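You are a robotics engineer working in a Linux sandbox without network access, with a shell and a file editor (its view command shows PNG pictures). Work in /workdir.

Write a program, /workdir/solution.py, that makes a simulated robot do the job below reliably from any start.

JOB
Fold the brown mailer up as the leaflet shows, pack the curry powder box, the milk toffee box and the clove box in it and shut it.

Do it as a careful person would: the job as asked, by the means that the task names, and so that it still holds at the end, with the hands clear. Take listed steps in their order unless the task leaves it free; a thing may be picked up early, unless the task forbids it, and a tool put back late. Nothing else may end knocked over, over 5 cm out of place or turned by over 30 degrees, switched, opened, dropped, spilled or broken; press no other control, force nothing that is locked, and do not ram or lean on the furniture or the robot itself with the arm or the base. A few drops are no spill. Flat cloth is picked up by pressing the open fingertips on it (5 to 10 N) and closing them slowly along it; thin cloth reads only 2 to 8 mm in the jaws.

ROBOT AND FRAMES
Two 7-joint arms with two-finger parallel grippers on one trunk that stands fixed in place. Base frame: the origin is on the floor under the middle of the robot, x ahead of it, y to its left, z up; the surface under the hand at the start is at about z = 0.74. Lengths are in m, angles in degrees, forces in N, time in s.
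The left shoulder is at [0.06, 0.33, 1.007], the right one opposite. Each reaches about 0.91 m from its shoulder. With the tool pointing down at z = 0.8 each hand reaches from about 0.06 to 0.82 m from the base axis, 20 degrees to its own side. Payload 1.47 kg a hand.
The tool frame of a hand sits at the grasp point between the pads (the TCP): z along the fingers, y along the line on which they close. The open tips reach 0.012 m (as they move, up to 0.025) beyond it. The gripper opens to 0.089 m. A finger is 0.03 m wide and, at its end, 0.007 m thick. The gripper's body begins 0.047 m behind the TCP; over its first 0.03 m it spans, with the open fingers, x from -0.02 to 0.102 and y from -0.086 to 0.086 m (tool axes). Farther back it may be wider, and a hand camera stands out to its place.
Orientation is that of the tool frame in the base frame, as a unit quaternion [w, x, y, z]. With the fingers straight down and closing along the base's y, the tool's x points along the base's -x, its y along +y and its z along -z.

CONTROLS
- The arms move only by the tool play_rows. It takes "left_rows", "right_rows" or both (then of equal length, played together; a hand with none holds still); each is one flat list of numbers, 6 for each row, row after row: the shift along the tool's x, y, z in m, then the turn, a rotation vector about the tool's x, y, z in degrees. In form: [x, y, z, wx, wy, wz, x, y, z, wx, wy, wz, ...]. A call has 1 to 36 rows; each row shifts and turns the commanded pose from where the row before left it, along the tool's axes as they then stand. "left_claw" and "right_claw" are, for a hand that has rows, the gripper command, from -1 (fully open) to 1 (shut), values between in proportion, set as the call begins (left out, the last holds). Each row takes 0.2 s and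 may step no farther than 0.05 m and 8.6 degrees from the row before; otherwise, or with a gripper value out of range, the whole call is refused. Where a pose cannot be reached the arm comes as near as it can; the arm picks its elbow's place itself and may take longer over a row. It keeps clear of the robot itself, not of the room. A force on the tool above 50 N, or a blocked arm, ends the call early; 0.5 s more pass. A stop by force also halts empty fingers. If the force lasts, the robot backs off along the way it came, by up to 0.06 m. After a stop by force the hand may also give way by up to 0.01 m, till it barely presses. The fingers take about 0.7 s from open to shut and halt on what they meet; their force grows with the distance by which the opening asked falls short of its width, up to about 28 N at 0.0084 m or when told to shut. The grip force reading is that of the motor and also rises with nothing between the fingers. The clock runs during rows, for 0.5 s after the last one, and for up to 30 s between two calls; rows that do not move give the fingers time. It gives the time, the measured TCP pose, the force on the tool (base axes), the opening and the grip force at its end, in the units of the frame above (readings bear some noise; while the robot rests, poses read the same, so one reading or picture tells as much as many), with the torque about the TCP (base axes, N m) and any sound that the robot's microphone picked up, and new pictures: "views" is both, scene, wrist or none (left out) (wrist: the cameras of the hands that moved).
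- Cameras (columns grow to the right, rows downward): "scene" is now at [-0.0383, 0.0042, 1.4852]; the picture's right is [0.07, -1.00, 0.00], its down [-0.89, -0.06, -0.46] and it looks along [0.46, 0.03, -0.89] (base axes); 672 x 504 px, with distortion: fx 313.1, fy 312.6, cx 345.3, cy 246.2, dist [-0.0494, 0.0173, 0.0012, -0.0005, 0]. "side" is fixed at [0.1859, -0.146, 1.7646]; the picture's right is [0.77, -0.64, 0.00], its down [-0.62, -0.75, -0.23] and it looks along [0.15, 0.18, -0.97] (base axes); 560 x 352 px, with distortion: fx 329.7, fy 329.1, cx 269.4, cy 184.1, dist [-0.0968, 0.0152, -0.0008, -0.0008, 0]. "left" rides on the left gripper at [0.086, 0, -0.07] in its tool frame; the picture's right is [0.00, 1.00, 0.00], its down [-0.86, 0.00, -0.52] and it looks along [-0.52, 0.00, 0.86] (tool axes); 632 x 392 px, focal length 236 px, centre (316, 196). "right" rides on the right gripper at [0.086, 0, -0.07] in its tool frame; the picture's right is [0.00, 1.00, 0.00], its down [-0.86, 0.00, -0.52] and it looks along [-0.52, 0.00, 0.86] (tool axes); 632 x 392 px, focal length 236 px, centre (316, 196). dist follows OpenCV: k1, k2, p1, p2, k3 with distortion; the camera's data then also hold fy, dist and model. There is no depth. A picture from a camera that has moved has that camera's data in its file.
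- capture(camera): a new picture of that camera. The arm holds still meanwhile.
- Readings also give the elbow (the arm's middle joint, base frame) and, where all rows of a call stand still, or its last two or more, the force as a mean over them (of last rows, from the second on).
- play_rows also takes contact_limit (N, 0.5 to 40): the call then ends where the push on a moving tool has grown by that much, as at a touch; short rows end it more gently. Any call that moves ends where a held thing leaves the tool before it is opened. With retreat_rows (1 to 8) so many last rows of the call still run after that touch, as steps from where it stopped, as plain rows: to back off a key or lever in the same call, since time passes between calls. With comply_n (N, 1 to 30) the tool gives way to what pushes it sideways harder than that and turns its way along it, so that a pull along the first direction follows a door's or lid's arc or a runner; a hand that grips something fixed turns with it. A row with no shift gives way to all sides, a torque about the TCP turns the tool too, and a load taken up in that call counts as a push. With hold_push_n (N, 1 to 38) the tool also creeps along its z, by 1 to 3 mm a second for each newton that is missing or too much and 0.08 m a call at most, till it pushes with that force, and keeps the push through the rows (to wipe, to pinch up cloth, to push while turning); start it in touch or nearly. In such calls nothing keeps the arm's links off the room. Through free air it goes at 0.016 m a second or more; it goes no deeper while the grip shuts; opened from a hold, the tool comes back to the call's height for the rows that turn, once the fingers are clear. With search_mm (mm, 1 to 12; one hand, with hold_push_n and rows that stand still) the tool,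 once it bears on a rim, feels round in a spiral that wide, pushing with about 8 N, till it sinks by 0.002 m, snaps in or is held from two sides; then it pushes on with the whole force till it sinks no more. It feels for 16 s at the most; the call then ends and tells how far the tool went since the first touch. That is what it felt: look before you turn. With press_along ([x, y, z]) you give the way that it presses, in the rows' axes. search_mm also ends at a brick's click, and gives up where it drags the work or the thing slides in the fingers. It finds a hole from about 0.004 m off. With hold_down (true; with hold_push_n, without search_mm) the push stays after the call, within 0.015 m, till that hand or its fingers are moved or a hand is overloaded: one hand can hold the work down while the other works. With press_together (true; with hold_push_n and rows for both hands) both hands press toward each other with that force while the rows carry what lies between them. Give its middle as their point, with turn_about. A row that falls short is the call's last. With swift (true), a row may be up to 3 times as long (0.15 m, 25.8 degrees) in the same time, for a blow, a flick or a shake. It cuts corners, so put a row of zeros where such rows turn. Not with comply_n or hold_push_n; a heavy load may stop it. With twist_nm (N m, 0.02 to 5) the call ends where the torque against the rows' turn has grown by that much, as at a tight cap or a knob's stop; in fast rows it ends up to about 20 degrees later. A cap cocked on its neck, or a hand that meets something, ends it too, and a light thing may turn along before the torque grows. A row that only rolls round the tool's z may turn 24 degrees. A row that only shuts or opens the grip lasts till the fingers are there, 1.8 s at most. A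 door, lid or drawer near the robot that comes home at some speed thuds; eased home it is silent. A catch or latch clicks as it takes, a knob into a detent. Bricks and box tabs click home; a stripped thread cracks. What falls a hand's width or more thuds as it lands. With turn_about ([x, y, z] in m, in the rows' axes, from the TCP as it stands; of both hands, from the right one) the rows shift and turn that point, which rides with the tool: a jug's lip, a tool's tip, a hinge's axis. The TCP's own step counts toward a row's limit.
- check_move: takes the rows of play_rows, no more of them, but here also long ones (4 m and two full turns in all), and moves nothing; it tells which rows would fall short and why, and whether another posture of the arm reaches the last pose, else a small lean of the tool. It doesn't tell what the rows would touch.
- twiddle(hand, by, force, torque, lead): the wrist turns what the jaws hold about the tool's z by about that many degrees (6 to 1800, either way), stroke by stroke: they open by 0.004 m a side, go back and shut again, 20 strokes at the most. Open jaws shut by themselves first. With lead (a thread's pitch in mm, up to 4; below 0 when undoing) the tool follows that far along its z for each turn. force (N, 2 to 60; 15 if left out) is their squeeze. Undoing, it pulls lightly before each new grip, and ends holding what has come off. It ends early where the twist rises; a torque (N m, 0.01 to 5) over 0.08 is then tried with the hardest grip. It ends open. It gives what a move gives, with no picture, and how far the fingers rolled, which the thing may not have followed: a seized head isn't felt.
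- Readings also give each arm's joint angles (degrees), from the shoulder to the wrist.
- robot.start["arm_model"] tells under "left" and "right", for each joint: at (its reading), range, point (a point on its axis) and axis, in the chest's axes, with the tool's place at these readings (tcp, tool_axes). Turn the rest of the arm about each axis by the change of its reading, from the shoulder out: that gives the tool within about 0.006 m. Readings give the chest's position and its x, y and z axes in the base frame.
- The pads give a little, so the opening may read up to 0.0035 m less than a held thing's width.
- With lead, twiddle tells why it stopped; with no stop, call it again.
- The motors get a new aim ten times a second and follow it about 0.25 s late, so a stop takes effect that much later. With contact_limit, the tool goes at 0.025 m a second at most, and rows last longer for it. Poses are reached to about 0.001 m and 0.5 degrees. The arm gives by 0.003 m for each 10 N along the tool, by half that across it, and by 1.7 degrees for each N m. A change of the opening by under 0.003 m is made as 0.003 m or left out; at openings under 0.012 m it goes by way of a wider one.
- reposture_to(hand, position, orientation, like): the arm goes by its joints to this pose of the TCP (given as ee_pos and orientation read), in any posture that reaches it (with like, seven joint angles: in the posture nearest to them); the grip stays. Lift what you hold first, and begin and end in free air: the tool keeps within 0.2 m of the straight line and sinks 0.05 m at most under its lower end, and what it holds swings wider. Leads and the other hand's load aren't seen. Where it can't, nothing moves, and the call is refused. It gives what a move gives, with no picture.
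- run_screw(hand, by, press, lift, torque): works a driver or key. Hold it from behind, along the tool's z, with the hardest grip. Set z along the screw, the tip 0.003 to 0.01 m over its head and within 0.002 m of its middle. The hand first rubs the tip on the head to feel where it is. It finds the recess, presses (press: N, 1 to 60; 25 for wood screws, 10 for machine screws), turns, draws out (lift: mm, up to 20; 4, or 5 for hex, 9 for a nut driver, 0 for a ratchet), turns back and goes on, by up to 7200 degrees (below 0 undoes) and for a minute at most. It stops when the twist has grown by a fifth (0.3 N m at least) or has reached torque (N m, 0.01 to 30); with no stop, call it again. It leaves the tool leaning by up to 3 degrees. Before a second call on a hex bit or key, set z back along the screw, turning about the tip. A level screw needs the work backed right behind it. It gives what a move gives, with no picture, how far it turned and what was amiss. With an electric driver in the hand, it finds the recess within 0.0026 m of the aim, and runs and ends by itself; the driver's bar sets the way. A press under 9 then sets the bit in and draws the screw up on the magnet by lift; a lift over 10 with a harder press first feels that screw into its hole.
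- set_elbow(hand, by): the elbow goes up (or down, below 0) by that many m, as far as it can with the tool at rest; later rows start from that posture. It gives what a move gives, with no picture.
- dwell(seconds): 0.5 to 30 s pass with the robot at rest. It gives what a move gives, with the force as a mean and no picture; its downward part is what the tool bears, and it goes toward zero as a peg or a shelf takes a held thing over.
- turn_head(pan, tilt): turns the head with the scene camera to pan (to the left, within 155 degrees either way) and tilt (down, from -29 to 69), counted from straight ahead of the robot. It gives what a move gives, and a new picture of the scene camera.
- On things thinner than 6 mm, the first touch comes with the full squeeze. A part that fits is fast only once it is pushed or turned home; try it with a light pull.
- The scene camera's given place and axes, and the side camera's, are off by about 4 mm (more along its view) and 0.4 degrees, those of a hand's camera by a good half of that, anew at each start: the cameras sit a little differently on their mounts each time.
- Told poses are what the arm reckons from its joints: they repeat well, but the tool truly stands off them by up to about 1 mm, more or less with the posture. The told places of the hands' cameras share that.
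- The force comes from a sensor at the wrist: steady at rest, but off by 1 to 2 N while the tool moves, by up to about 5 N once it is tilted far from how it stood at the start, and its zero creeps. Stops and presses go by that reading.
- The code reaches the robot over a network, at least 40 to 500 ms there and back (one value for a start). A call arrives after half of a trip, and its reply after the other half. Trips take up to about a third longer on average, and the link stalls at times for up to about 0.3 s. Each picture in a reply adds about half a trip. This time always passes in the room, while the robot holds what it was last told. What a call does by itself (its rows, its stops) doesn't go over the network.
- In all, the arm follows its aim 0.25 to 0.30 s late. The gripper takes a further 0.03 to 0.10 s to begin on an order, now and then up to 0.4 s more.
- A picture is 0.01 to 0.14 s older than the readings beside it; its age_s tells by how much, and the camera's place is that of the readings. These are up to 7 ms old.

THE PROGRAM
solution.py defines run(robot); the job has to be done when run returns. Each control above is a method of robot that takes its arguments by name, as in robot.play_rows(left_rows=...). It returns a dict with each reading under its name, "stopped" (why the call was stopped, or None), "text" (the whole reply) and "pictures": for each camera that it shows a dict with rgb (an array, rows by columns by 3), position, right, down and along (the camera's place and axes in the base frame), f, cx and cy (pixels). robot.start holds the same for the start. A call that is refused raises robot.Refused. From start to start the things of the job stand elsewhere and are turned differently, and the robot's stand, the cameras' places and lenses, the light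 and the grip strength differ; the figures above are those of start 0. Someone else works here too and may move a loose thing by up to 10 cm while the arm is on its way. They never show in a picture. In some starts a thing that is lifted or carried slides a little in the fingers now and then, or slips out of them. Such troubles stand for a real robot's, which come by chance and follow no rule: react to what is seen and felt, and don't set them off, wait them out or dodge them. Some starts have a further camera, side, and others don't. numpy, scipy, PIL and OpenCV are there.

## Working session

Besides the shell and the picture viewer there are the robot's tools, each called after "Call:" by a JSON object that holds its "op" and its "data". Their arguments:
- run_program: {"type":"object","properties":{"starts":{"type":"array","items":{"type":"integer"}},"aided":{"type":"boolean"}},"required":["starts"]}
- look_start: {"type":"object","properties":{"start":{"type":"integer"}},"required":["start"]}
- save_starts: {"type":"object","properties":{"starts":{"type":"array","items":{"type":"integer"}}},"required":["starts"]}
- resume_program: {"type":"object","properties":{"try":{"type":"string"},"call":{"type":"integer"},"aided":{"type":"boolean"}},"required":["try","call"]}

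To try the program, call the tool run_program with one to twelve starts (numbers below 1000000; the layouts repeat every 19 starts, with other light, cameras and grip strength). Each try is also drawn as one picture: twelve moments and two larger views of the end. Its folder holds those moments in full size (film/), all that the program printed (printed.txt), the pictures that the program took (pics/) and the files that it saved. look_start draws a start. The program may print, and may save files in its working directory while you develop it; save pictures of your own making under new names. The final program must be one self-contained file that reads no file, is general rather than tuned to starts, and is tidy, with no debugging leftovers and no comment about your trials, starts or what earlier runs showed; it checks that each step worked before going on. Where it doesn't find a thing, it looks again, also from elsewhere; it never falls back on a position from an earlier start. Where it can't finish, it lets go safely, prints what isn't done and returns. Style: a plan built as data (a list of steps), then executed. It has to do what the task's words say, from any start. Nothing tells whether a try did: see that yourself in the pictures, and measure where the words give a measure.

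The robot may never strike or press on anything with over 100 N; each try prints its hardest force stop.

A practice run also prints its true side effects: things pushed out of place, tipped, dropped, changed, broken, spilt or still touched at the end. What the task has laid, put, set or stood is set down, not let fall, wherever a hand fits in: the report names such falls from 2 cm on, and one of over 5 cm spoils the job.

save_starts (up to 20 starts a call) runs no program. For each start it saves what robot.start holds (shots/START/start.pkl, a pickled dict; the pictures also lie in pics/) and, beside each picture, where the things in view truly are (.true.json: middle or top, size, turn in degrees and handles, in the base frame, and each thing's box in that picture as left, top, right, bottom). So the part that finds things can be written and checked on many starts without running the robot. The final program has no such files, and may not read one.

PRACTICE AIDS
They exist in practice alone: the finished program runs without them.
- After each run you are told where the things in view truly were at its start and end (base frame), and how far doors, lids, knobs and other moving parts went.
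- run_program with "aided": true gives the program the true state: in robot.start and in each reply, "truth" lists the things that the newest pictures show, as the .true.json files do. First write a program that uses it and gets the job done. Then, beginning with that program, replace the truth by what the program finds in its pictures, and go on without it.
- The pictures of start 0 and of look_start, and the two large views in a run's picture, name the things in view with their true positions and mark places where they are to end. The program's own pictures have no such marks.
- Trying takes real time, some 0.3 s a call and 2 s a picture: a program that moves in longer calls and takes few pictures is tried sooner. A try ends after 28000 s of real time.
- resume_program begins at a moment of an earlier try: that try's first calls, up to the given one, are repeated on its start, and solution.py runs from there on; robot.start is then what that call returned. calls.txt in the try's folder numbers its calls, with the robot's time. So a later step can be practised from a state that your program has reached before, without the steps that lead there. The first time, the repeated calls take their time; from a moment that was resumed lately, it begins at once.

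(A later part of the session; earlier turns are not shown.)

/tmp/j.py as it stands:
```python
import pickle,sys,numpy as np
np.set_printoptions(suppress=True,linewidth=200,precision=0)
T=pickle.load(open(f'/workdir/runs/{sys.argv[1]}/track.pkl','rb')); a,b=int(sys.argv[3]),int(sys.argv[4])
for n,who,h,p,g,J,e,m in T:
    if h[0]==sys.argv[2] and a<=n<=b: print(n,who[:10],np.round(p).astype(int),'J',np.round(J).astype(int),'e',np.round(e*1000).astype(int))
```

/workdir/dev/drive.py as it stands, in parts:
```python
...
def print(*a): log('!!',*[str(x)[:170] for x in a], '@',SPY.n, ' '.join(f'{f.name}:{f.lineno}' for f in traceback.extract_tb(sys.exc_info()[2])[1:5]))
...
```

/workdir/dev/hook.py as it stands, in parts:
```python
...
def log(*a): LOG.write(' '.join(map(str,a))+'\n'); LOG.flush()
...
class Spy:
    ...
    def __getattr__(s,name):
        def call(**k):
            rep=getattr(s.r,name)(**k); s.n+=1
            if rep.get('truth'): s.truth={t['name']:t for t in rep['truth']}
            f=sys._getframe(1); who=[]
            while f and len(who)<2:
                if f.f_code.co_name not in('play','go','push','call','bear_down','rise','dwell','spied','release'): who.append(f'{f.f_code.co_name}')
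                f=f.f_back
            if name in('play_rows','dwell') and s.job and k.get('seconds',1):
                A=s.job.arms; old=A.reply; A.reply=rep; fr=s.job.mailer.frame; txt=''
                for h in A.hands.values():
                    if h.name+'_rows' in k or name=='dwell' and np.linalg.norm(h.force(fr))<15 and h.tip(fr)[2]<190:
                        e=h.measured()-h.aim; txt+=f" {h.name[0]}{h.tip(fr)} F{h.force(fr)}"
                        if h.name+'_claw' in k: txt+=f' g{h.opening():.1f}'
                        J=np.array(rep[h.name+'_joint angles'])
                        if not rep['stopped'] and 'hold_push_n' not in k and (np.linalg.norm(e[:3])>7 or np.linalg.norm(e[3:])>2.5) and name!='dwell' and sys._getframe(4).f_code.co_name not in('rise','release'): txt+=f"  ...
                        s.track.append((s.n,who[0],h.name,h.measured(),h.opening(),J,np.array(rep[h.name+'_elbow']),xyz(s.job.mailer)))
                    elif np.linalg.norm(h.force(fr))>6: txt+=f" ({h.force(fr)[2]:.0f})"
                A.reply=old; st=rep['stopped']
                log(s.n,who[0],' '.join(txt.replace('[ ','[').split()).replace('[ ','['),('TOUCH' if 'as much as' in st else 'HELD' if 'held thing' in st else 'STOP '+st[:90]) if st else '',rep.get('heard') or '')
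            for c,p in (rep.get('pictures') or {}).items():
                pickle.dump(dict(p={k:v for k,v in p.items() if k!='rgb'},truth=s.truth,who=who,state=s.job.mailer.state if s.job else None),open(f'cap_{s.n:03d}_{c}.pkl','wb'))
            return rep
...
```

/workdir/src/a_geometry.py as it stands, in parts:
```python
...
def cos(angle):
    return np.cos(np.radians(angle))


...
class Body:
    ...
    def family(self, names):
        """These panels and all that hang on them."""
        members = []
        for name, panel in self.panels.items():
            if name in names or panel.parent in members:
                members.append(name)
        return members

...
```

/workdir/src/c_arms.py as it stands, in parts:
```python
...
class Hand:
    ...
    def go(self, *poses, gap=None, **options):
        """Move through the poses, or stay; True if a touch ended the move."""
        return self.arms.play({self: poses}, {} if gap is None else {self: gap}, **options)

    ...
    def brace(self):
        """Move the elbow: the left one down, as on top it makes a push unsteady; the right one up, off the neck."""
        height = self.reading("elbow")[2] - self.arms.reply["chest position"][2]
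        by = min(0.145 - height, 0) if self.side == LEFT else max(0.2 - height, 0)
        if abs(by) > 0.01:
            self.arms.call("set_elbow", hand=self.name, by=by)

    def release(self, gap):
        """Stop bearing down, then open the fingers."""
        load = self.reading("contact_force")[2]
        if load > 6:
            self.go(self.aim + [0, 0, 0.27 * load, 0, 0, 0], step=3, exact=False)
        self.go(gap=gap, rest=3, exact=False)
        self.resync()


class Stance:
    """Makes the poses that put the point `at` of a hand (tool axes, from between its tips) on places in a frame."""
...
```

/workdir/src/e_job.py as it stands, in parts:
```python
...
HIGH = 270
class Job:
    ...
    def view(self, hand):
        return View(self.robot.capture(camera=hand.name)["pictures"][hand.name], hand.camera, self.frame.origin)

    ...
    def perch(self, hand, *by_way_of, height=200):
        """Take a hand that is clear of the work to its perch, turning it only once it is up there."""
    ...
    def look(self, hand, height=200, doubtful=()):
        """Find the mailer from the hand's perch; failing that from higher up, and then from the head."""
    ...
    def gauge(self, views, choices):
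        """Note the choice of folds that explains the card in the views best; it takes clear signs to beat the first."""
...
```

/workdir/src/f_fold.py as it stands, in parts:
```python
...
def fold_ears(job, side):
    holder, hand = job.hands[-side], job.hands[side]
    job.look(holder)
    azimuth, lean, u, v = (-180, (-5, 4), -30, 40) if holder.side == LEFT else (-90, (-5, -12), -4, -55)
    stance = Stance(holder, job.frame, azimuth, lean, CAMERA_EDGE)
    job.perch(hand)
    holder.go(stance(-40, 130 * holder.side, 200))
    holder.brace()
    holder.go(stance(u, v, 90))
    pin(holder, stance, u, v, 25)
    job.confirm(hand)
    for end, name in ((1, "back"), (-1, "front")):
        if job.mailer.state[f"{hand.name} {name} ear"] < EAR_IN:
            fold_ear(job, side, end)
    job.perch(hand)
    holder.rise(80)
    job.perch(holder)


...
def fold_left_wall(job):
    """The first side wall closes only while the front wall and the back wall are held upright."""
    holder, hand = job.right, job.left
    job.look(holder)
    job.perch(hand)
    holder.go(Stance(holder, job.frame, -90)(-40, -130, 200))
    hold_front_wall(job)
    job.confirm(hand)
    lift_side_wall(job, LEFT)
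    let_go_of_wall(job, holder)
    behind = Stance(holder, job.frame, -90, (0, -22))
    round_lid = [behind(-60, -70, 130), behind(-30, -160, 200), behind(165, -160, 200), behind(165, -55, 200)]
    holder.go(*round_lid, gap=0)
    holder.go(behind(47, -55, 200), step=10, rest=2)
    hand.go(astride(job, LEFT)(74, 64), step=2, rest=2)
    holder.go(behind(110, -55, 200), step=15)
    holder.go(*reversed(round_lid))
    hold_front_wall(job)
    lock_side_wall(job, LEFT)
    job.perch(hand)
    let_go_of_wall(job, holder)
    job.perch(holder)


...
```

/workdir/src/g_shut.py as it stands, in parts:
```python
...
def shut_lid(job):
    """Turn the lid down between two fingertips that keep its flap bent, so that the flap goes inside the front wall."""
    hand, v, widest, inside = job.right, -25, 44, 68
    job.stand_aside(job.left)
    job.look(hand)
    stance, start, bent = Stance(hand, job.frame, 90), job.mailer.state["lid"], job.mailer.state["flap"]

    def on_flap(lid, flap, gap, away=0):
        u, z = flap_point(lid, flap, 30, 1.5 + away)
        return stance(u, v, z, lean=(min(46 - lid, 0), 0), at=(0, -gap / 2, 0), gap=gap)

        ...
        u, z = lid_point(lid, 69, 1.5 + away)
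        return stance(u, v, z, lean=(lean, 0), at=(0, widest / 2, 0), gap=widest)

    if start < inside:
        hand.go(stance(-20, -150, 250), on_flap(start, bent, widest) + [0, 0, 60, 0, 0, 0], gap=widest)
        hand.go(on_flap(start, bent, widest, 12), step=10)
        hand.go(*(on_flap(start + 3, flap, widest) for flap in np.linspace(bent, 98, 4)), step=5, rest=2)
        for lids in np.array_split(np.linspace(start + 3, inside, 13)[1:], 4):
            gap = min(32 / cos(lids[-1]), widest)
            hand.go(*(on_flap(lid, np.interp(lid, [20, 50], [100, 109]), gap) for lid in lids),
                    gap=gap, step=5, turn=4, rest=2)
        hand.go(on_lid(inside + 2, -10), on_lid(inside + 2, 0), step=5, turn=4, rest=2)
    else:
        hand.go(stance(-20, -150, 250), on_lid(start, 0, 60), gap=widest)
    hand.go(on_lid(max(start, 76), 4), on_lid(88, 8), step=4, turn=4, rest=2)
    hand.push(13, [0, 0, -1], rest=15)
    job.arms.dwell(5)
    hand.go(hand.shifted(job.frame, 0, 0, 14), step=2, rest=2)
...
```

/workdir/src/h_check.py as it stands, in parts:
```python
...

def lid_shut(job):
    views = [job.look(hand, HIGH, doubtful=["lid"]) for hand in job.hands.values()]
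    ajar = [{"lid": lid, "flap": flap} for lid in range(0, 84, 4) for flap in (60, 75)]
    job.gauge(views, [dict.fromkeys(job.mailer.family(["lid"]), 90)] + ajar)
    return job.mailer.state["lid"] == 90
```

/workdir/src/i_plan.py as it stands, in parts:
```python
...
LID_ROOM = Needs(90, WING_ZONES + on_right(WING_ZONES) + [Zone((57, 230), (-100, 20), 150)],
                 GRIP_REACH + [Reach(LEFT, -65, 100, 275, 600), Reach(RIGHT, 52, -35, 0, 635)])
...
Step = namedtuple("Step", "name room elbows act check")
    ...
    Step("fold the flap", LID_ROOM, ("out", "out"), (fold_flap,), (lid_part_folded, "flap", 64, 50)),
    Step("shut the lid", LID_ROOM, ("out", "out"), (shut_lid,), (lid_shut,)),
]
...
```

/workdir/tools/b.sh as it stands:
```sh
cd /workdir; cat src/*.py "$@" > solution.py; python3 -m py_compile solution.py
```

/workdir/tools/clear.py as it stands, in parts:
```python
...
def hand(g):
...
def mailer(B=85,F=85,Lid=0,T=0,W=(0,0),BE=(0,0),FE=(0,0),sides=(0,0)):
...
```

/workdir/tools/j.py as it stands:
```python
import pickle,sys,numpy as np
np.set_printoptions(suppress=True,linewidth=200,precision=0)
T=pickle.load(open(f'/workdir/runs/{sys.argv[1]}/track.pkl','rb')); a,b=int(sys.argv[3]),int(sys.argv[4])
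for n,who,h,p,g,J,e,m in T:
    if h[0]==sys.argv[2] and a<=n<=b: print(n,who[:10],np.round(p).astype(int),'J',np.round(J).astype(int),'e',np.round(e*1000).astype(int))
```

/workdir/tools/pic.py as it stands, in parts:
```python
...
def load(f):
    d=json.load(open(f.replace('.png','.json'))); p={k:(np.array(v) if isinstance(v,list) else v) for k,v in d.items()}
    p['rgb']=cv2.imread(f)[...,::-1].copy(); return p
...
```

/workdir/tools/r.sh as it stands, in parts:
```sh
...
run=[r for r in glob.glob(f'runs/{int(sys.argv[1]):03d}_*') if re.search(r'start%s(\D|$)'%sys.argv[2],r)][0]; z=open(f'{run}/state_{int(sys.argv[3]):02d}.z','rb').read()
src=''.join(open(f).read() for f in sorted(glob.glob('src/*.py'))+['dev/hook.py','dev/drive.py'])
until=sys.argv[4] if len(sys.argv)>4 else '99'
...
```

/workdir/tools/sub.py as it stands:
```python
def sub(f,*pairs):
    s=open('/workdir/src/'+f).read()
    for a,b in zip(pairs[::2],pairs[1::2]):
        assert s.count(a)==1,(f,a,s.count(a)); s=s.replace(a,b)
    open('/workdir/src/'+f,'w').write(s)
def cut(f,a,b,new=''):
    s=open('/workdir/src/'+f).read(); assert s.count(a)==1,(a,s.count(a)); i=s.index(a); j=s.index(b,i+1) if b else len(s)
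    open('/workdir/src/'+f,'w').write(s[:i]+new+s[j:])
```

```bash
cd /workdir && python3 tools/j.py 059_start2 r 217 226 | cut -c1-140; grep -n "^22[0-5] \|^41[3-8] \|GRASP curry" runs/059_start2/log.txt | cut -c1-170; grep -h "^22[2-4]" runs/059_start2/calls.txt | cut -c1-200; python3 tools/j.py 059_start2 r 262 272 | cut -c1-140; grep "PLACE" runs/059_start2/log.txt | sed -n 4,8p
```

```text
217 perch [329  31 964 180   0   0] J [ -34  -24   79  120   25   68 -146] e [  -1 -227 1279]
222 fold_left_ [306  50 964 -90   0   0] J [-50 -74  68 114  66 103  99] e [ -79  -86 1104]
224 hold_front [307  50 964 -90   0   0] J [-50 -74  68 114  66 103  99] e [ -79  -85 1104]
219:220 perch l[-20.9 149.7 319.3] F[0.3 0.1 0.1] g0.0  
220:221 perch l[-21.3 149.9 199.7] F[0.3 0.2 0. ]  
221:222 fold_left_wall r[-40.6 -130.2 199.7] F[0.2 -0.5 -0.2]  
222:224 hold_front_wall r[-39.9 -129.4 199.4] F[0.9 -0.5 0.3] g33.9 ERR[20 -87 118 0 0 6] J[-50 -74 68 114 66 103 99]  
224:225 let_go l[-21.3 149.8 200.1] F[0.3 -0. -0.1] g0.0  
412:   GRASP curry powder box [157.1   0.   60. ] [ 279.  -124.5  157.1] err [-2.   0.5  0.1]
415:413 pick_up r[-118.4 -338.7 62.9] F[0.1 -0.9 0.2] g59.8  
416:   GRASP curry powder box [157.7   0.   60. ] [ 281.  -125.4  157.7] err [-0.  -0.4  0.7]
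417:415 pick_up r[-116.9 -334. 38.7] F[-0.1 -1.2 0.4] g59.8  
418:416 pick_up r[-116.8 -334. 12.4] F[-0.1 -1. 0.4]  
419:417 grasp r[-116.2 -334.1 9.2] F[-0.1 -0.9 0.4] g0.0  
421:418 let_go l[-22.7 149.8 199.5] F[0.2 -0.5 -0.1] g0.0  
440:   GRASP curry powder box [173.6   0.   60. ] [319.  -54.7 173.6] err [-1.  -0.7  0.6]
444:   GRASP curry powder box [173.6   0.   60. ] [320.3 -55.4 173.6] err [ 0.3 -1.4  0.6]
222 530.1 s play_rows
223 531.1 s set_elbow
224 532.6 s play_rows
262 perch [ 327   30 1035  180    0    0] J [ -30  -25   70  111   24   79 -147] e [  -9 -233 1280]
263 perch [327  30 965 180   0   0] J [ -33  -24   77  120   26   68 -147] e [  -6 -227 1278]
266 fold_left_ [306  50 965 -90   0   0] J [  7  -4  48 120   4  63 144] e [  67 -289 1302]
267 hold_front [286 137 847 -90   0  -6] J [ 20  21  45 120 -18  40 165] e [ 176 -247 1268]
268 hold_front [290 138 775 -90   0  -6] J [ 33  28  30 121 -20  30 167] e [ 194 -213 1246]
269 grasp [290 138 773 -90   0  -6] J [ 33  28  30 122 -21  30 167] e [ 194 -212 1245]
270 hold_front [291 141 772 -90   0  -7] J [ 34  28  29 121 -21  29 167] e [ 195 -210 1244]
   PLACE [349.9 164.7 -11.7] -> [349.9 180.7   0. ] crowding [0.] [0.] depth [155.6]
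   PLACE [347.  179.9  -0.2] -> None crowding [0.] [0.] depth [152.6]
   PLACE [347.4 180.2  -0.2] -> None crowding [0.] [0.] depth [153.]
   PLACE [349.7 186.2   0.3] -> [397.7 210.2   0. ] crowding [0.] [0.] depth [203.1]
   PLACE [400.  209.3  -0.4] -> None crowding [0.] [0.] depth [205.5]
```

```bash
cd /workdir && cat src/d_table.py
```

```text
# ---------------------------------------------------------------- room on the table

# A patch of the mailer's frame that must be free from this height up.
Zone = namedtuple("Zone", "u v height")
# A point of the mailer's frame that must lie between these distances from the shoulder on that side.
Reach = namedtuple("Reach", "side u v least most")
# What a piece of work needs; depth is how far the floor's middle lies behind the table's edge.
Needs = namedtuple("Needs", "depth zones reaches")
SHOULDERS = {LEFT: 60 + 330j, RIGHT: 60 - 330j}
# Where both arms work well on the mailer (x, y, yaw), and the cost that is borne rather than move it.
HANDY_PLACE, HANDY_SPAN, STAYING_WORTH = np.array([395, 150, 0]), np.array([50, 70, 10]), 15


def carried(places, points):
    """For each place (x, y, yaw) of the mailer, where its points (u, v) lie, as complex numbers."""
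    return (places[:, :1] + 1j * places[:, 1:2]
            + np.exp(1j * np.radians(places[:, 2:])) * (points[:, 0] + 1j * points[:, 1]))


class Table:
    """How much room there is on the table at several heights, and where its front edge runs."""
    CELL = 5
    HEIGHTS = (3, 35, 65, 100, 150)

    def __init__(self, views, mailer, boxes):
        self.grid = level_grid(mailer.frame.origin + [100, 0, 0], 600, self.CELL)
        bare = [self.bare(view) for view in views]
        self.edge = self.front_edge(self.seen(views, bare, 0), mailer.frame.origin)
        for view, image in zip(views, bare):
            for body, grow in [(mailer, 5)] + [(box, 13) for box in boxes]:
                image += cv2.dilate(view.silhouette(body), np.ones((grow, grow))) * (view.lit > 0.5)
        free, self.room = self.depth(self.grid) < 12, {}
        for height in self.HEIGHTS:
            free = free | self.seen(views, bare, height)
            self.room[height] = self.distances(ndimage.binary_opening(~free, np.ones((2, 2))))

    @staticmethod
    def bare(view):
        alike = (abs(cv2.blur(view.warmth, (3, 3))) < 0.08) & (abs(cv2.blur(view.green, (3, 3))) < 0.05)
        alike[int(0.87 * view.shape[0]):] = False
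        return ndimage.binary_opening(alike & (view.light > -0.9), np.ones((5, 5))).astype(np.float32)

    def seen(self, views, images, height):
        """Where one of the views looks through the point at this height on to bare table."""
        return np.any([sample(image, view.project(self.grid + [0, 0, height])) > 0.9
                       for view, image in zip(views, images)], 0)

    def front_edge(self, bare, near):
        """Slope and offset of the edge's x over y."""
        bare = ndimage.binary_opening(bare, np.ones((5, 5)))
        x, y = (self.grid[1:][bare[1:] & ~bare[:-1]][:, :2] - [self.CELL / 2, 0]).T
        usable = (abs(x - near[0] + 150) < 150) & (abs(y - near[1]) < 400)
        x, y = x[usable], y[usable]
        if len(x) < 10:
            raise Snag("the table's edge is not to be seen")
        lines = [(slope, offset) for slope in np.arange(-0.3, 0.3, 0.01) for offset in np.unique((x - slope * y) // 3 * 3)]
        slope, offset = max(lines, key=lambda line: np.sum(abs(x - np.polyval(line, y)) < 5))
        close = abs(x - slope * y - offset) < 8
        return np.polyfit(y[close], x[close], 1)

    def depth(self, points):
        """How far the points lie behind the front edge."""
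        return points[..., 0] - np.polyval(self.edge, points[..., 1])

    def distances(self, taken):
        return self.CELL * (ndimage.distance_transform_edt(~taken) - ndimage.distance_transform_edt(taken))

    def box_room(self, boxes):
        taken = np.zeros(self.grid.shape[:2], bool)
        taken[0, 0] = True
        for box in boxes:
            half = np.max(box.panels["box"].outline, 0)
            taken |= np.all(abs(box.frame.from_base(self.grid)[..., :2]) < half, -1)
        return self.distances(taken)

    def least(self, room, places, points):
        """For each place of the mailer, the least room at any of the points that go with it."""
        spots = carried(places, points)
        cells = [np.clip(np.round((part - start) / self.CELL).astype(int), 0, size - 1)
                 for part, start, size in zip((spots.real, spots.imag), self.grid[0, 0], room.shape)]
        return room[tuple(cells)].min(1)

    def crowding(self, places, zones, box_room):
        """For each place of the mailer, a cost for zones that come near fixed things or the boxes."""
        cost = np.zeros(len(places))
        for zone in zones:
            points = np.array([(u, v) for u in np.linspace(*zone.u, int(np.ptp(zone.u) / 14) + 2)
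                               for v in np.linspace(*zone.v, int(np.ptp(zone.v) / 14) + 2)])
            on_rim = np.isin(points[:, 0], zone.u) | np.isin(points[:, 1], zone.v)
            points = np.concatenate([points[on_rim], points[~on_rim][::3]])
            room = self.least(self.room[zone.height], places, points)
            cost += np.maximum(22 - room, 0) ** 2 / 4 + 10 * np.maximum(8 - room, 0) ** 2
            if zone.height == self.HEIGHTS[0]:
                room = self.least(box_room, places, points)
                cost += np.maximum(22 - room, 0) ** 2 / 8 + np.maximum(8 - room, 0) ** 2
        return cost

    def best_place(self, now, needs, footprint, boxes):
        """The place (x, y, yaw) to which the mailer should be drawn for a piece of work, or None if it may stay."""
        box_room = self.box_room(boxes)
        steps = np.mgrid[-160:161:8, -160:161:8, -24:25:4].reshape(3, -1).T
        places = np.vstack([now, steps + [now[0], now[1], 0]])
        cost = np.sum((np.maximum(abs(places - HANDY_PLACE) - HANDY_SPAN, 0) / [5, 5, 1]) ** 2, 1)
        cost += np.sum(((places - HANDY_PLACE) / [40, 60, 4]) ** 2, 1)
        cost += np.maximum(needs.depth - self.depth(places), 0) ** 2
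        for reach in needs.reaches:
            distance = abs(carried(places, np.array([[reach.u, reach.v]]))[:, 0] - SHOULDERS[reach.side])
            cost += (distance - np.clip(distance, reach.least, reach.most)) ** 2
        cost += self.crowding(places, footprint + needs.zones, box_room)
        cost[0] -= STAYING_WORTH
        best = np.argsort(cost)[:1500]
        on_way = [self.crowding(now + share * (places[best] - now), footprint, box_room) for share in (0.2, 0.4, 0.6, 0.8)]
        cost = cost[best] + np.maximum(np.max(on_way, 0) - self.crowding(places[:1], footprint, box_room), 0) / 2
        choice = best[cost.argmin()]
        return places[choice] if choice else None
```

```bash
cd /workdir && cat > /tmp/k1.py <<'EOF'
import pickle,sys,glob,numpy as np
np.set_printoptions(suppress=True,linewidth=200,precision=0)
for run in sorted(glob.glob('runs/059_*')):
    T=pickle.load(open(run+'/track.pkl','rb')); R=[t for t in T if t[2]=='right']
    i=[k for k,t in enumerate(R) if t[1]=='fold_left_wall'][0]
    f=lambda t:f"{np.round(t[5][[1,2,4,6]]).astype(int)} e{np.round(t[6]*1000).astype(int)}"
    low=min(R,key=lambda t:np.hypot(t[6][0],t[6][1]))
    print(run[14:],np.round(R[i][3][:4]).astype(int),f(R[i]),'|',f(R[i+2]),'| nearest',low[0],low[1][:9],np.round(low[6]*1000).astype(int))
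EOF
python3 /tmp/k1.py; python3 - <<'EOF'
import pickle
s=pickle.load(open('/workdir/shots/0/start.pkl','rb'))
print([j['range'] for j in s['arm_model']['right']['joints']] if 'joints' in s['arm_model']['right'] else s['arm_model']['right'].keys())
EOF
```

```text
0 [330 -14 965 -90] [-68  67  59  93] e[ -79  -99 1134] | [-57 104  74  99] e[ -55 -100 1158] | nearest 183 pin [ -11  -85 1160]
12 [343 -38 965 -90] [-72  65  60  87] e[ -69  -87 1121] | [-55 103  74  95] e[ -47 -101 1164] | nearest 69 pin [ -23  -70 1126]
13 [348  27 965 -94] [-72  69  65  99] e[ -52  -76 1115] | [-61 106  75 106] e[ -33  -78 1135] | nearest 147 fold_ear [   0  -65 1128]
15 [335 -44 964 -86] [-68  65  58  85] e[ -79 -101 1137] | [-58 101  77  90] e[ -65 -104 1155] | nearest 231 pin [  -4  -95 1178]
17 [348  43 964 -90] [-74  69  67  96] e[ -45  -69 1103] | [-60 107  73 104] e[ -29  -78 1138] | nearest 153 fold_ear [   0  -59 1115]
18 [338  58 963 -90] [-72  70  66  99] e[ -52  -75 1112] | [-60 109  72 107] e[ -28  -79 1140] | nearest 138 fold_ear [   3  -70 1141]
2 [306  50 964 -90] [-74  68  66  99] e[ -79  -86 1104] | [-74  68  66  99] e[ -79  -85 1104] | nearest 231 perch [ -49  -90 1145]
3 [340  50 965 -86] [-68  72  63  96] e[ -55  -85 1132] | [-61 107  74 102] e[ -37  -80 1137] | nearest 285 hold_fron [ -25  -82 1148]
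4 [354  47 964 -90] [-69  72  64  98] e[ -43  -77 1126] | [-59 109  72 105] e[ -19  -77 1142] | nearest 173 pin [  -7  -68 1131]
6 [339  53 966 -86] [-72  70  66  94] e[ -54  -77 1116] | [-61 107  74 102] e[ -37  -80 1136] | nearest 281 let_go_of [ -25  -81 1147]
8 [355  88 965 -90] [-66  77  63 104] e[ -29  -78 1139] | [-62 111  72 110] e[  -7  -66 1127] | nearest 176 pin [  15  -56 1113]
9 [333  22 964 -90] [-75  67  66  94] e[ -65  -78 1103] | [-59 106  74 102] e[ -46  -88 1144] | nearest 143 fold_ear [ -47  -75 1118]
dict_keys(['at', 'range', 'point', 'axis', 'slides', 'tcp', 'tool_axes'])
```

```bash
cd /workdir && python3 - <<'EOF'
s=open('dev/hook.py').read()
if 'ELBOW' not in s:
    s=s.replace("            for c,p in (rep.get('pictures')","""            if name=='set_elbow': log('   ELBOW',s.n,k['hand'],'%.2f'%k['by'],np.round(1000*np.array(s.job.arms.reply[k['hand']+'_elbow'])),np.round(1000*np.array(rep[k['hand']+'_elbow'])),np.round(rep[k['hand']+'_joint angles']))
            for c,p in (rep.get('pictures')""",1)
    open('dev/hook.py','w').write(s)
exec(open('tools/sub.py').read())
sub('c_arms.py','''    def release(self, gap):''','''    def swing_round(self, pose):
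        """Turn the upright hand a long way to this pose, by halves, so that the elbow does not sink meanwhile."""
        for share in (0.6, 0.5, 1):
            self.go(self.aim + share * (pose - self.aim))
            self.brace()

    def release(self, gap):''')
sub('f_fold.py','''    holder.go(stance(-40, 130 * holder.side, 200))
    holder.brace()
''','''    holder.swing_round(stance(-40, 130 * holder.side, 200))
''','holder.go(Stance(holder, job.frame, -90)(-40, -130, 200))','holder.swing_round(Stance(holder, job.frame, -90)(-40, -130, 200))')
sub('c_arms.py','max(0.2 - height, 0)','max(0.26 - height, 0)')
sub('g_shut.py','hand, v, widest, inside = job.right, -25, 44, 68','hand, v, widest, inside = job.right, -25, 40, 68',
 'lean=(min(46 - lid, 0), 0)','lean=(min(44 - lid, 0), 0)',
 '''            gap = min(32 / cos(lids[-1]), widest)
            hand.go(*(on_flap(lid, np.interp(lid, [20, 50], [100, 109]), gap) for lid in lids),''','''            gap = min(30.5 / cos(lids[-1]), widest)
            hand.go(*(on_flap(lid, np.interp(lid, [15, 50], [100, 118]), gap) for lid in lids),''')
sub('i_plan.py','Step("shut the lid", LID_ROOM,','Step("shut the lid", None,')
cut('h_check.py','def lid_shut(job):',None,'''def lid_shut(job):
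    choices = [dict.fromkeys(job.mailer.family(["lid"]), 90)]
    choices += [{"lid": lid, "flap": flap} for lid in range(0, 84, 3) for flap in (50, 62, 74)]
    job.perch(job.right, height=HIGH)
    job.gauge([job.view(job.right)], choices)
    job.gauge([job.look(hand, HIGH, doubtful=["lid"]) for hand in job.hands.values()], choices)
    return job.mailer.state["lid"] == 90
''')
EOF
sh tools/r.sh 59 2 5 6
```

```text
try 059_start2 call 205 3831
```

Call:
{"op": "resume_program", "data": {"try": "059_start2", "call": 205, "aided": true}}

```text
start 2: the program ran to its end; ended at 673 s after 85 calls; force stops 0; side effects: none; picture: runs/060_start2/film.png
truly, at the start (base frame, m): brown mailer middle [0.31, 0.188, 0.741], turned -72.0 degrees; curry powder box middle [0.281, -0.125, 0.75], turned -23.0 degrees; brown mailer inside top [0.314, 0.189, 0.743], turned -72.0 degrees; milk toffee box middle [0.381, -0.119, 0.749], turned -111.0 degrees; clove box middle [0.472, -0.105, 0.749], turned 95.0 degrees; cup lid middle [0.567, -0.3, 0.746], turned 90.0 degrees; brown mailer tuck flap middle [0.551, 0.268, 0.741], turned to -0.0 degrees (shut 90.0, open 0.0); cup lid middle [0.485, -0.322, 0.746], turned 90.0 degrees; brown mailer lid middle [0.473, 0.243, 0.741], turned to -0.0 degrees (shut 90.0, open 0.0); cup lid middle [0.481, -0.404, 0.746], turned 90.0 degrees; brown mailer left lid wing middle [0.44, 0.344, 0.741], turned to 0.0 degrees (shut 90.0, open 0.0); box cover middle [0.65, -0.452, 0.767], turned 90.0 degrees; brown mailer right lid wing middle [0.508, 0.141, 0.741], turned to 0.0 degrees (shut 90.0, open 0.0); brown mailer back wall middle [0.392, 0.216, 0.741], turned to -0.0 degrees (shut 90.0, open 0.0); press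 spindle middle [0.495, 0.505, 0.789], turned 0.0 degrees; cup lid middle [0.485, -0.485, 0.746], turned 90.0 degrees
truly, at the end (base frame, m): brown mailer middle [0.351, 0.184, 0.741], turned -90.0 degrees; curry powder box middle [0.281, -0.125, 0.75], turned -23.0 degrees; brown mailer inside top [0.355, 0.184, 0.743], turned -90.0 degrees; milk toffee box middle [0.381, -0.119, 0.749], turned -111.0 degrees; clove box middle [0.472, -0.105, 0.749], turned 95.0 degrees; brown mailer right lid wing middle [0.408, 0.076, 0.858], turned to 0.0 degrees (shut 90.0, open 0.0); brown mailer left lid wing middle [0.409, 0.29, 0.858], turned to 0.0 degrees (shut 90.0, open 0.0); brown mailer tuck flap middle [0.407, 0.183, 0.939], turned to 1.0 degrees (shut 90.0, open 0.0); brown mailer left wall top middle [0.352, 0.276, 0.803], turned to 84.5 degrees (shut 90.0, open 0.0); brown mailer lid middle [0.409, 0.183, 0.857], turned to 3.3 degrees (shut 90.0, open 0.0); brown mailer left outer wall middle [0.352, 0.28, 0.772], turned to 89.6 degrees (shut 90.0, open 0.0); brown mailer left inner wall middle [0.352, 0.272, 0.773], turned to 94.8 degrees (shut 90.0, open 0.0); brown mailer right front ear middle [0.319, 0.087, 0.771], turned to 81.2 degrees (shut 90.0, open 0.0); brown mailer left front ear middle [0.32, 0.276, 0.771], turned to 89.5 degrees (shut 90.0, open 0.0); brown mailer right back ear middle [0.384, 0.085, 0.772], turned to 76.5 degrees (shut 90.0, open 0.0); brown mailer left back ear middle [0.384, 0.276, 0.772], turned to 89.5 degrees (shut 90.0, open 0.0)
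truly, parts that move: brown mailer tuck flap turns from 90 (shut) to 0 (open) degrees: -0 at the start, -0 to 4.5 on the way, 1 at the end; brown mailer lid turns from 90 (shut) to 0 (open) degrees: -0 at the start, -0.1 to 14 on the way, 3.3 at the end; brown mailer left lid wing turns from 90 (shut) to 0 (open) degrees: 0 at the start, 0 to 0 on the way, 0 at the end; brown mailer right lid wing turns from 90 (shut) to 0 (open) degrees: 0 at the start, 0 to 0 on the way, 0 at the end; brown mailer back wall turns from 90 (shut) to 0 (open) degrees: -0 at the start, -0 to 146.3 on the way, 87.9 at the end; brown mailer left inner wall turns from 90 (shut) to 0 (open) degrees: 0 at the start, 0 to 109.9 on the way, 94.8 at the end; brown mailer right inner wall turns from 90 (shut) to 0 (open) degrees: 0 at the start, 0 to 1.6 on the way, 0.6 at the end; brown mailer left wall top turns from 90 (shut) to 0 (open) degrees: 0 at the start, 0 to 99.2 on the way, 84.5 at the end
```

```bash
cd /workdir && grep "ELBOW\|^!!\|ERR" runs/060_start2/log.txt | cut -c1-170;  python3 tools/j.py 060_start2 r 217 300 | cut -c1-120 | head -24
```

```text
   ELBOW 223 right 0.10 [ -76. -117. 1165.] [ -20. -212. 1268.] [-35. -29.  80. 119.  31.  70.  14.]
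   ELBOW 225 right 0.04 [ -54. -171. 1231.] [ -24. -209. 1266.] [-35. -30.  80. 119.  32.  70.  68.]
   ELBOW 227 right 0.04 [ -56. -170. 1229.] [ -28. -205. 1262.] [-35. -31.  80. 118.  32.  71. 122.]
217 perch [329  31 964 180   0   0] J [ -34  -24   79  120   26   68 -146] e [  -2 -226 1279]
222 swing_roun [317  43 965  18   0   0] J [-46 -60  73 116  56  90  -4] e [ -76 -117 1165]
224 swing_roun [313  46 964 -36   0   0] J [-39 -42  78 118  42  77  60] e [ -54 -171 1231]
226 swing_roun [309  50 965 -90   0   0] J [-39 -43  78 117  43  78 114] e [ -56 -170 1229]
228 hold_front [288 138 846 -90   0  -6] J [-54 -38 110 117  50  54 120] e [ -15 -143 1226]
229 hold_front [292 138 774 -90   0  -6] J [-61 -45 119 117  60  48 114] e [ -10 -110 1195]
230 grasp [292 138 772 -90   0  -6] J [-61 -45 119 117  60  48 114] e [ -10 -110 1195]
231 hold_front [293 139 772 -90   0  -6] J [-61 -46 119 117  60  48 114] e [ -10 -109 1193]
250 let_go_of_ [295 140 771 -90  -1  -7] J [-61 -46 120 117  61  48 113] e [ -10 -108 1193]
251 let_go_of_ [295 140 771 -90  -1  -7] J [-61 -46 119 117  61  48 113] e [ -11 -108 1193]
252 let_go_of_ [292 139 865 -90   0  -6] J [-52 -39 106 116  50  57 120] e [ -19 -145 1226]
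253 fold_left_ [516 117 962 -90   0 -22] J [ -2  33  53  93 -12  50 139] e [ 248 -295 1235]
254 fold_left_ [398 118 962 -90   0 -22] J [-13  15  65 116   0  41 140] e [ 166 -305 1284]
256 fold_left_ [461 117 962 -90   0 -22] J [ -6  25  56 105  -7  45 140] e [ 212 -302 1261]
257 fold_left_ [289 104 893 -90   0 -22] J [-33 -25  89 133  59  42 106] e [ -14 -220 1274]
258 hold_front [290 141 846 -90   0  -6] J [-54 -40 108 116  52  55 119] e [ -20 -138 1219]
259 hold_front [293 142 774 -90   0  -6] J [-60 -47 118 116  62  50 113] e [ -14 -107 1190]
260 grasp [294 140 773 -90   0  -6] J [-60 -47 118 117  62  49 113] e [ -14 -107 1190]
261 hold_front [294 140 773 -90   0  -6] J [-60 -47 118 116  62  50 112] e [ -13 -106 1189]
285 let_go_of_ [295 142 772 -90   0  -7] J [-60 -47 118 116  63  49 112] e [ -14 -106 1188]
286 let_go_of_ [295 141 772 -90   0  -7] J [-60 -47 118 117  63  49 112] e [ -14 -106 1189]
287 let_go_of_ [294 141 868 -90   0  -6] J [-52 -40 105 115  51  59 119] e [ -22 -141 1222]
288 perch [330  33 964 -90   0   0] J [-38 -34  79 119  35  72 116] e [ -28 -194 1257]
289 perch [330  33 964 180   0   0] J [   0   -5   52  121    4   62 -130] e [  68 -289 1302]
```

```bash
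cd /workdir && sh tools/b.sh dev/hook.py dev/drive.py
```

```text
(no output)
```

Call:
{"op": "run_program", "data": {"starts": [19,20,21,22,24,25,26,29,30,33,35,37], "aided": true}}

```text
start 19: the program ran to its end; ended at 1229 s after 601 calls; force stops 0; side effects: none; picture: runs/061_start19/film.png
truly, at the start (base frame, m): brown mailer middle [0.329, 0.158, 0.741], turned -57.0 degrees; curry powder box middle [0.385, -0.202, 0.75], turned 142.0 degrees; brown mailer inside top [0.332, 0.16, 0.743], turned -57.0 degrees; milk toffee box middle [0.482, -0.196, 0.749], turned 102.0 degrees; clove box middle [0.242, -0.149, 0.749], turned -91.0 degrees; cup lid middle [0.567, -0.35, 0.746], turned 90.0 degrees; cup lid middle [0.485, -0.372, 0.746], turned 90.0 degrees; cup lid middle [0.481, -0.454, 0.746], turned 90.0 degrees; box cover middle [0.65, -0.502, 0.767], turned 90.0 degrees; brown mailer back wall middle [0.402, 0.205, 0.741], turned to -0.0 degrees (shut 90.0, open 0.0); brown mailer lid middle [0.473, 0.252, 0.741], turned to -0.0 degrees (shut 90.0, open 0.0); brown mailer right lid wing middle [0.532, 0.162, 0.741], turned to 0.0 degrees (shut 90.0, open 0.0); brown mailer right back ear middle [0.465, 0.106, 0.741], turned to 0.0 degrees (shut 90.0, open 0.0); cup lid middle [0.485, -0.535, 0.746], turned 90.0 degrees; brown mailer tuck flap middle [0.542, 0.296, 0.741], turned to -0.0 degrees (shut 90.0, open 0.0); brown mailer right outer wall middle [0.398, 0.052, 0.741], turned to -0.0 degrees (shut 90.0, open 0.0)
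truly, at the end (base frame, m): brown mailer middle [0.382, 0.101, 0.741], turned -78.0 degrees; curry powder box middle [0.374, 0.155, 0.753], turned -168.0 degrees; brown mailer inside top [0.386, 0.102, 0.743], turned -78.0 degrees; milk toffee box middle [0.392, 0.046, 0.752], turned -167.0 degrees; clove box middle [0.383, 0.1, 0.752], turned 13.0 degrees; brown mailer right wall top middle [0.402, 0.01, 0.803], turned to 83.6 degrees (shut 90.0, open 0.0); brown mailer left wall top middle [0.362, 0.192, 0.803], turned to 87.1 degrees (shut 90.0, open 0.0); brown mailer right lid wing middle [0.401, 0.018, 0.778], turned to 89.3 degrees (shut 90.0, open 0.0); brown mailer left lid wing middle [0.364, 0.184, 0.778], turned to 89.1 degrees (shut 90.0, open 0.0); brown mailer right outer wall middle [0.403, 0.007, 0.772], turned to 89.6 degrees (shut 90.0, open 0.0); brown mailer right inner wall middle [0.401, 0.014, 0.773], turned to 95.7 degrees (shut 90.0, open 0.0); brown mailer left outer wall middle [0.361, 0.195, 0.772], turned to 89.6 degrees (shut 90.0, open 0.0); brown mailer right front ear middle [0.371, 0.004, 0.771], turned to 89.5 degrees (shut 90.0, open 0.0); brown mailer left inner wall middle [0.363, 0.188, 0.773], turned to 92.2 degrees (shut 90.0, open 0.0); brown mailer left front ear middle [0.331, 0.185, 0.771], turned to 89.5 degrees (shut 90.0, open 0.0); brown mailer right back ear middle [0.432, 0.017, 0.77], turned to 89.5 degrees (shut 90.0, open 0.0)
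truly, parts that move: brown mailer back wall turns from 90 (shut) to 0 (open) degrees: -0 at the start, -0.1 to 145.9 on the way, 91.2 at the end; brown mailer lid turns from 90 (shut) to 0 (open) degrees: -0 at the start, -0.7 to 91.2 on the way, 91.2 at the end; brown mailer right lid wing turns from 90 (shut) to 0 (open) degrees: 0 at the start, -0.7 to 152.6 on the way, 89.3 at the end; brown mailer right back ear turns from 90 (shut) to 0 (open) degrees: 0 at the start, -21.3 to 134.2 on the way, 89.5 at the end; brown mailer tuck flap turns from 90 (shut) to 0 (open) degrees: -0 at the start, -0.3 to 114.8 on the way, 88.4 at the end; brown mailer right outer wall turns from 90 (shut) to 0 (open) degrees: -0 at the start, -1.4 to 90.4 on the way, 89.6 at the end; brown mailer left lid wing turns from 90 (shut) to 0 (open) degrees: 0 at the start, 0 to 152.4 on the way, 89.1 at the end; brown mailer left back ear turns from 90 (shut) to 0 (open) degrees: 0 at the start, -21.3 to 132.4 on the way, 89.5 at the end

start 20: the program ran to its end; ended at 1348 s after 588 calls; force stops 0; side effects: none; picture: runs/061_start20/film.png
truly, at the start (base frame, m): brown mailer middle [0.395, 0.163, 0.741], turned -125.0 degrees; curry powder box middle [0.577, -0.196, 0.75], turned -175.0 degrees; brown mailer inside top [0.398, 0.161, 0.743], turned -125.0 degrees; milk toffee box middle [0.464, -0.135, 0.749], turned 69.0 degrees; clove box middle [0.366, -0.2, 0.749], turned 35.0 degrees; brown mailer back wall middle [0.467, 0.113, 0.741], turned to -0.0 degrees (shut 90.0, open 0.0); brown mailer right lid wing middle [0.477, -0.023, 0.741], turned to 0.0 degrees (shut 90.0, open 0.0); brown mailer left back ear middle [0.532, 0.211, 0.741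], turned to 0.0 degrees (shut 90.0, open 0.0); brown mailer left outer wall middle [0.467, 0.267, 0.741], turned to -0.0 degrees (shut 90.0, open 0.0); brown mailer right back ear middle [0.399, 0.018, 0.741], turned to 0.0 degrees (shut 90.0, open 0.0); brown mailer lid middle [0.537, 0.065, 0.741], turned to -0.0 degrees (shut 90.0, open 0.0); brown mailer front wall middle [0.324, 0.212, 0.741], turned to 0.0 degrees (shut 90.0, open 0.0); brown mailer right outer wall middle [0.323, 0.059, 0.741], turned to -0.0 degrees (shut 90.0, open 0.0); brown mailer left wall top middle [0.486, 0.295, 0.741], turned to 0.0 degrees (shut 90.0, open 0.0); brown mailer left lid wing middle [0.598, 0.153, 0.741], turned to 0.0 degrees (shut 90.0, open 0.0); brown mailer left front ear middle [0.391, 0.308, 0.741], turned to -0.0 degrees (shut 90.0, open 0.0)
truly, at the end (base frame, m): brown mailer middle [0.387, 0.103, 0.741], turned -74.0 degrees; curry powder box middle [0.374, 0.16, 0.753], turned -165.0 degrees; brown mailer inside top [0.391, 0.105, 0.743], turned -74.0 degrees; milk toffee box middle [0.402, 0.046, 0.752], turned -164.0 degrees; clove box middle [0.387, 0.103, 0.752], turned -164.0 degrees; brown mailer right wall top middle [0.412, 0.014, 0.803], turned to 83.0 degrees (shut 90.0, open 0.0); brown mailer left wall top middle [0.362, 0.193, 0.803], turned to 87.6 degrees (shut 90.0, open 0.0); brown mailer right lid wing middle [0.411, 0.022, 0.778], turned to 89.1 degrees (shut 90.0, open 0.0); brown mailer left lid wing middle [0.365, 0.185, 0.778], turned to 90.5 degrees (shut 90.0, open 0.0); brown mailer right outer wall middle [0.413, 0.011, 0.772], turned to 89.6 degrees (shut 90.0, open 0.0); brown mailer right inner wall middle [0.411, 0.018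, 0.773], turned to 96.2 degrees (shut 90.0, open 0.0); brown mailer right front ear middle [0.381, 0.006, 0.771], turned to 89.5 degrees (shut 90.0, open 0.0); brown mailer left outer wall middle [0.361, 0.196, 0.772], turned to 89.5 degrees (shut 90.0, open 0.0); brown mailer left inner wall middle [0.363, 0.189, 0.773], turned to 91.7 degrees (shut 90.0, open 0.0); brown mailer left front ear middle [0.331, 0.184, 0.771], turned to 89.5 degrees (shut 90.0, open 0.0); brown mailer right back ear middle [0.442, 0.023, 0.77], turned to 89.5 degrees (shut 90.0, open 0.0)
truly, parts that move: brown mailer back wall turns from 90 (shut) to 0 (open) degrees: -0 at the start, -0 to 146.1 on the way, 90.9 at the end; brown mailer right lid wing turns from 90 (shut) to 0 (open) degrees: 0 at the start, 0 to 151.9 on the way, 89.1 at the end; brown mailer left back ear turns from 90 (shut) to 0 (open) degrees: 0 at the start, -22.1 to 134 on the way, 89.5 at the end; brown mailer left outer wall turns from 90 (shut) to 0 (open) degrees: -0 at the start, -0 to 90.4 on the way, 89.5 at the end; brown mailer right back ear turns from 90 (shut) to 0 (open) degrees: 0 at the start, -22.1 to 133.4 on the way, 89.5 at the end; brown mailer lid turns from 90 (shut) to 0 (open) degrees: -0 at the start, -0.7 to 91.5 on the way, 91.5 at the end; brown mailer front wall turns from 90 (shut) to 0 (open) degrees: 0 at the start, 0 to 142.5 on the way, 89.2 at the end; brown mailer right outer wall turns from 90 (shut) to 0 (open) degrees: -0 at the start, -2.4 to 90.4 on the way, 89.6 at the end

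start 21: the program ran to its end; ended at 1438 s after 581 calls; force stops 0; side effects: none; picture: runs/061_start21/film.png
truly, at the start (base frame, m): brown mailer middle [0.31, 0.188, 0.741], turned -72.0 degrees; curry powder box middle [0.281, -0.125, 0.75], turned -23.0 degrees; brown mailer inside top [0.314, 0.189, 0.743], turned -72.0 degrees; milk toffee box middle [0.381, -0.119, 0.749], turned -111.0 degrees; clove box middle [0.472, -0.105, 0.749], turned 95.0 degrees; cup lid middle [0.567, -0.3, 0.746], turned 90.0 degrees; cup lid middle [0.485, -0.322, 0.746], turned 90.0 degrees; cup lid middle [0.481, -0.404, 0.746], turned 90.0 degrees; box cover middle [0.65, -0.452, 0.767], turned 90.0 degrees; cup lid middle [0.485, -0.485, 0.746], turned 90.0 degrees; brown mailer back wall middle [0.392, 0.216, 0.741], turned to -0.0 degrees (shut 90.0, open 0.0); brown mailer lid middle [0.473, 0.243, 0.741], turned to -0.0 degrees (shut 90.0, open 0.0); brown mailer right back ear middle [0.428, 0.104, 0.741], turned to 0.0 degrees (shut 90.0, open 0.0); brown mailer right lid wing middle [0.508, 0.141, 0.741], turned to 0.0 degrees (shut 90.0, open 0.0); brown mailer left back ear middle [0.354, 0.326, 0.741], turned to 0.0 degrees (shut 90.0, open 0.0); brown mailer right outer wall middle [0.35, 0.068, 0.741], turned to -0.0 degrees (shut 90.0, open 0.0)
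truly, at the end (base frame, m): brown mailer middle [0.403, 0.146, 0.741], turned -79.0 degrees; curry powder box middle [0.395, 0.203, 0.753], turned 11.0 degrees; brown mailer inside top [0.407, 0.147, 0.743], turned -79.0 degrees; milk toffee box middle [0.416, 0.089, 0.752], turned 13.0 degrees; clove box middle [0.406, 0.146, 0.752], turned -168.0 degrees; brown mailer right wall top middle [0.421, 0.056, 0.803], turned to 82.1 degrees (shut 90.0, open 0.0); brown mailer left wall top middle [0.385, 0.237, 0.803], turned to 88.4 degrees (shut 90.0, open 0.0); brown mailer right lid wing middle [0.42, 0.063, 0.778], turned to 89.4 degrees (shut 90.0, open 0.0); brown mailer left lid wing middle [0.387, 0.229, 0.778], turned to 91.5 degrees (shut 90.0, open 0.0); brown mailer right outer wall middle [0.422, 0.052, 0.772], turned to 89.6 degrees (shut 90.0, open 0.0); brown mailer right inner wall middle [0.42, 0.059, 0.773], turned to 97.2 degrees (shut 90.0, open 0.0); brown mailer right front ear middle [0.39, 0.049, 0.771], turned to 89.5 degrees (shut 90.0, open 0.0); brown mailer left outer wall middle [0.384, 0.241, 0.772], turned to 89.5 degrees (shut 90.0, open 0.0); brown mailer left inner wall middle [0.385, 0.234, 0.773], turned to 90.9 degrees (shut 90.0, open 0.0); brown mailer left front ear middle [0.353, 0.231, 0.771], turned to 89.5 degrees (shut 90.0, open 0.0); brown mailer right back ear middle [0.451, 0.062, 0.77], turned to 89.5 degrees (shut 90.0, open 0.0)
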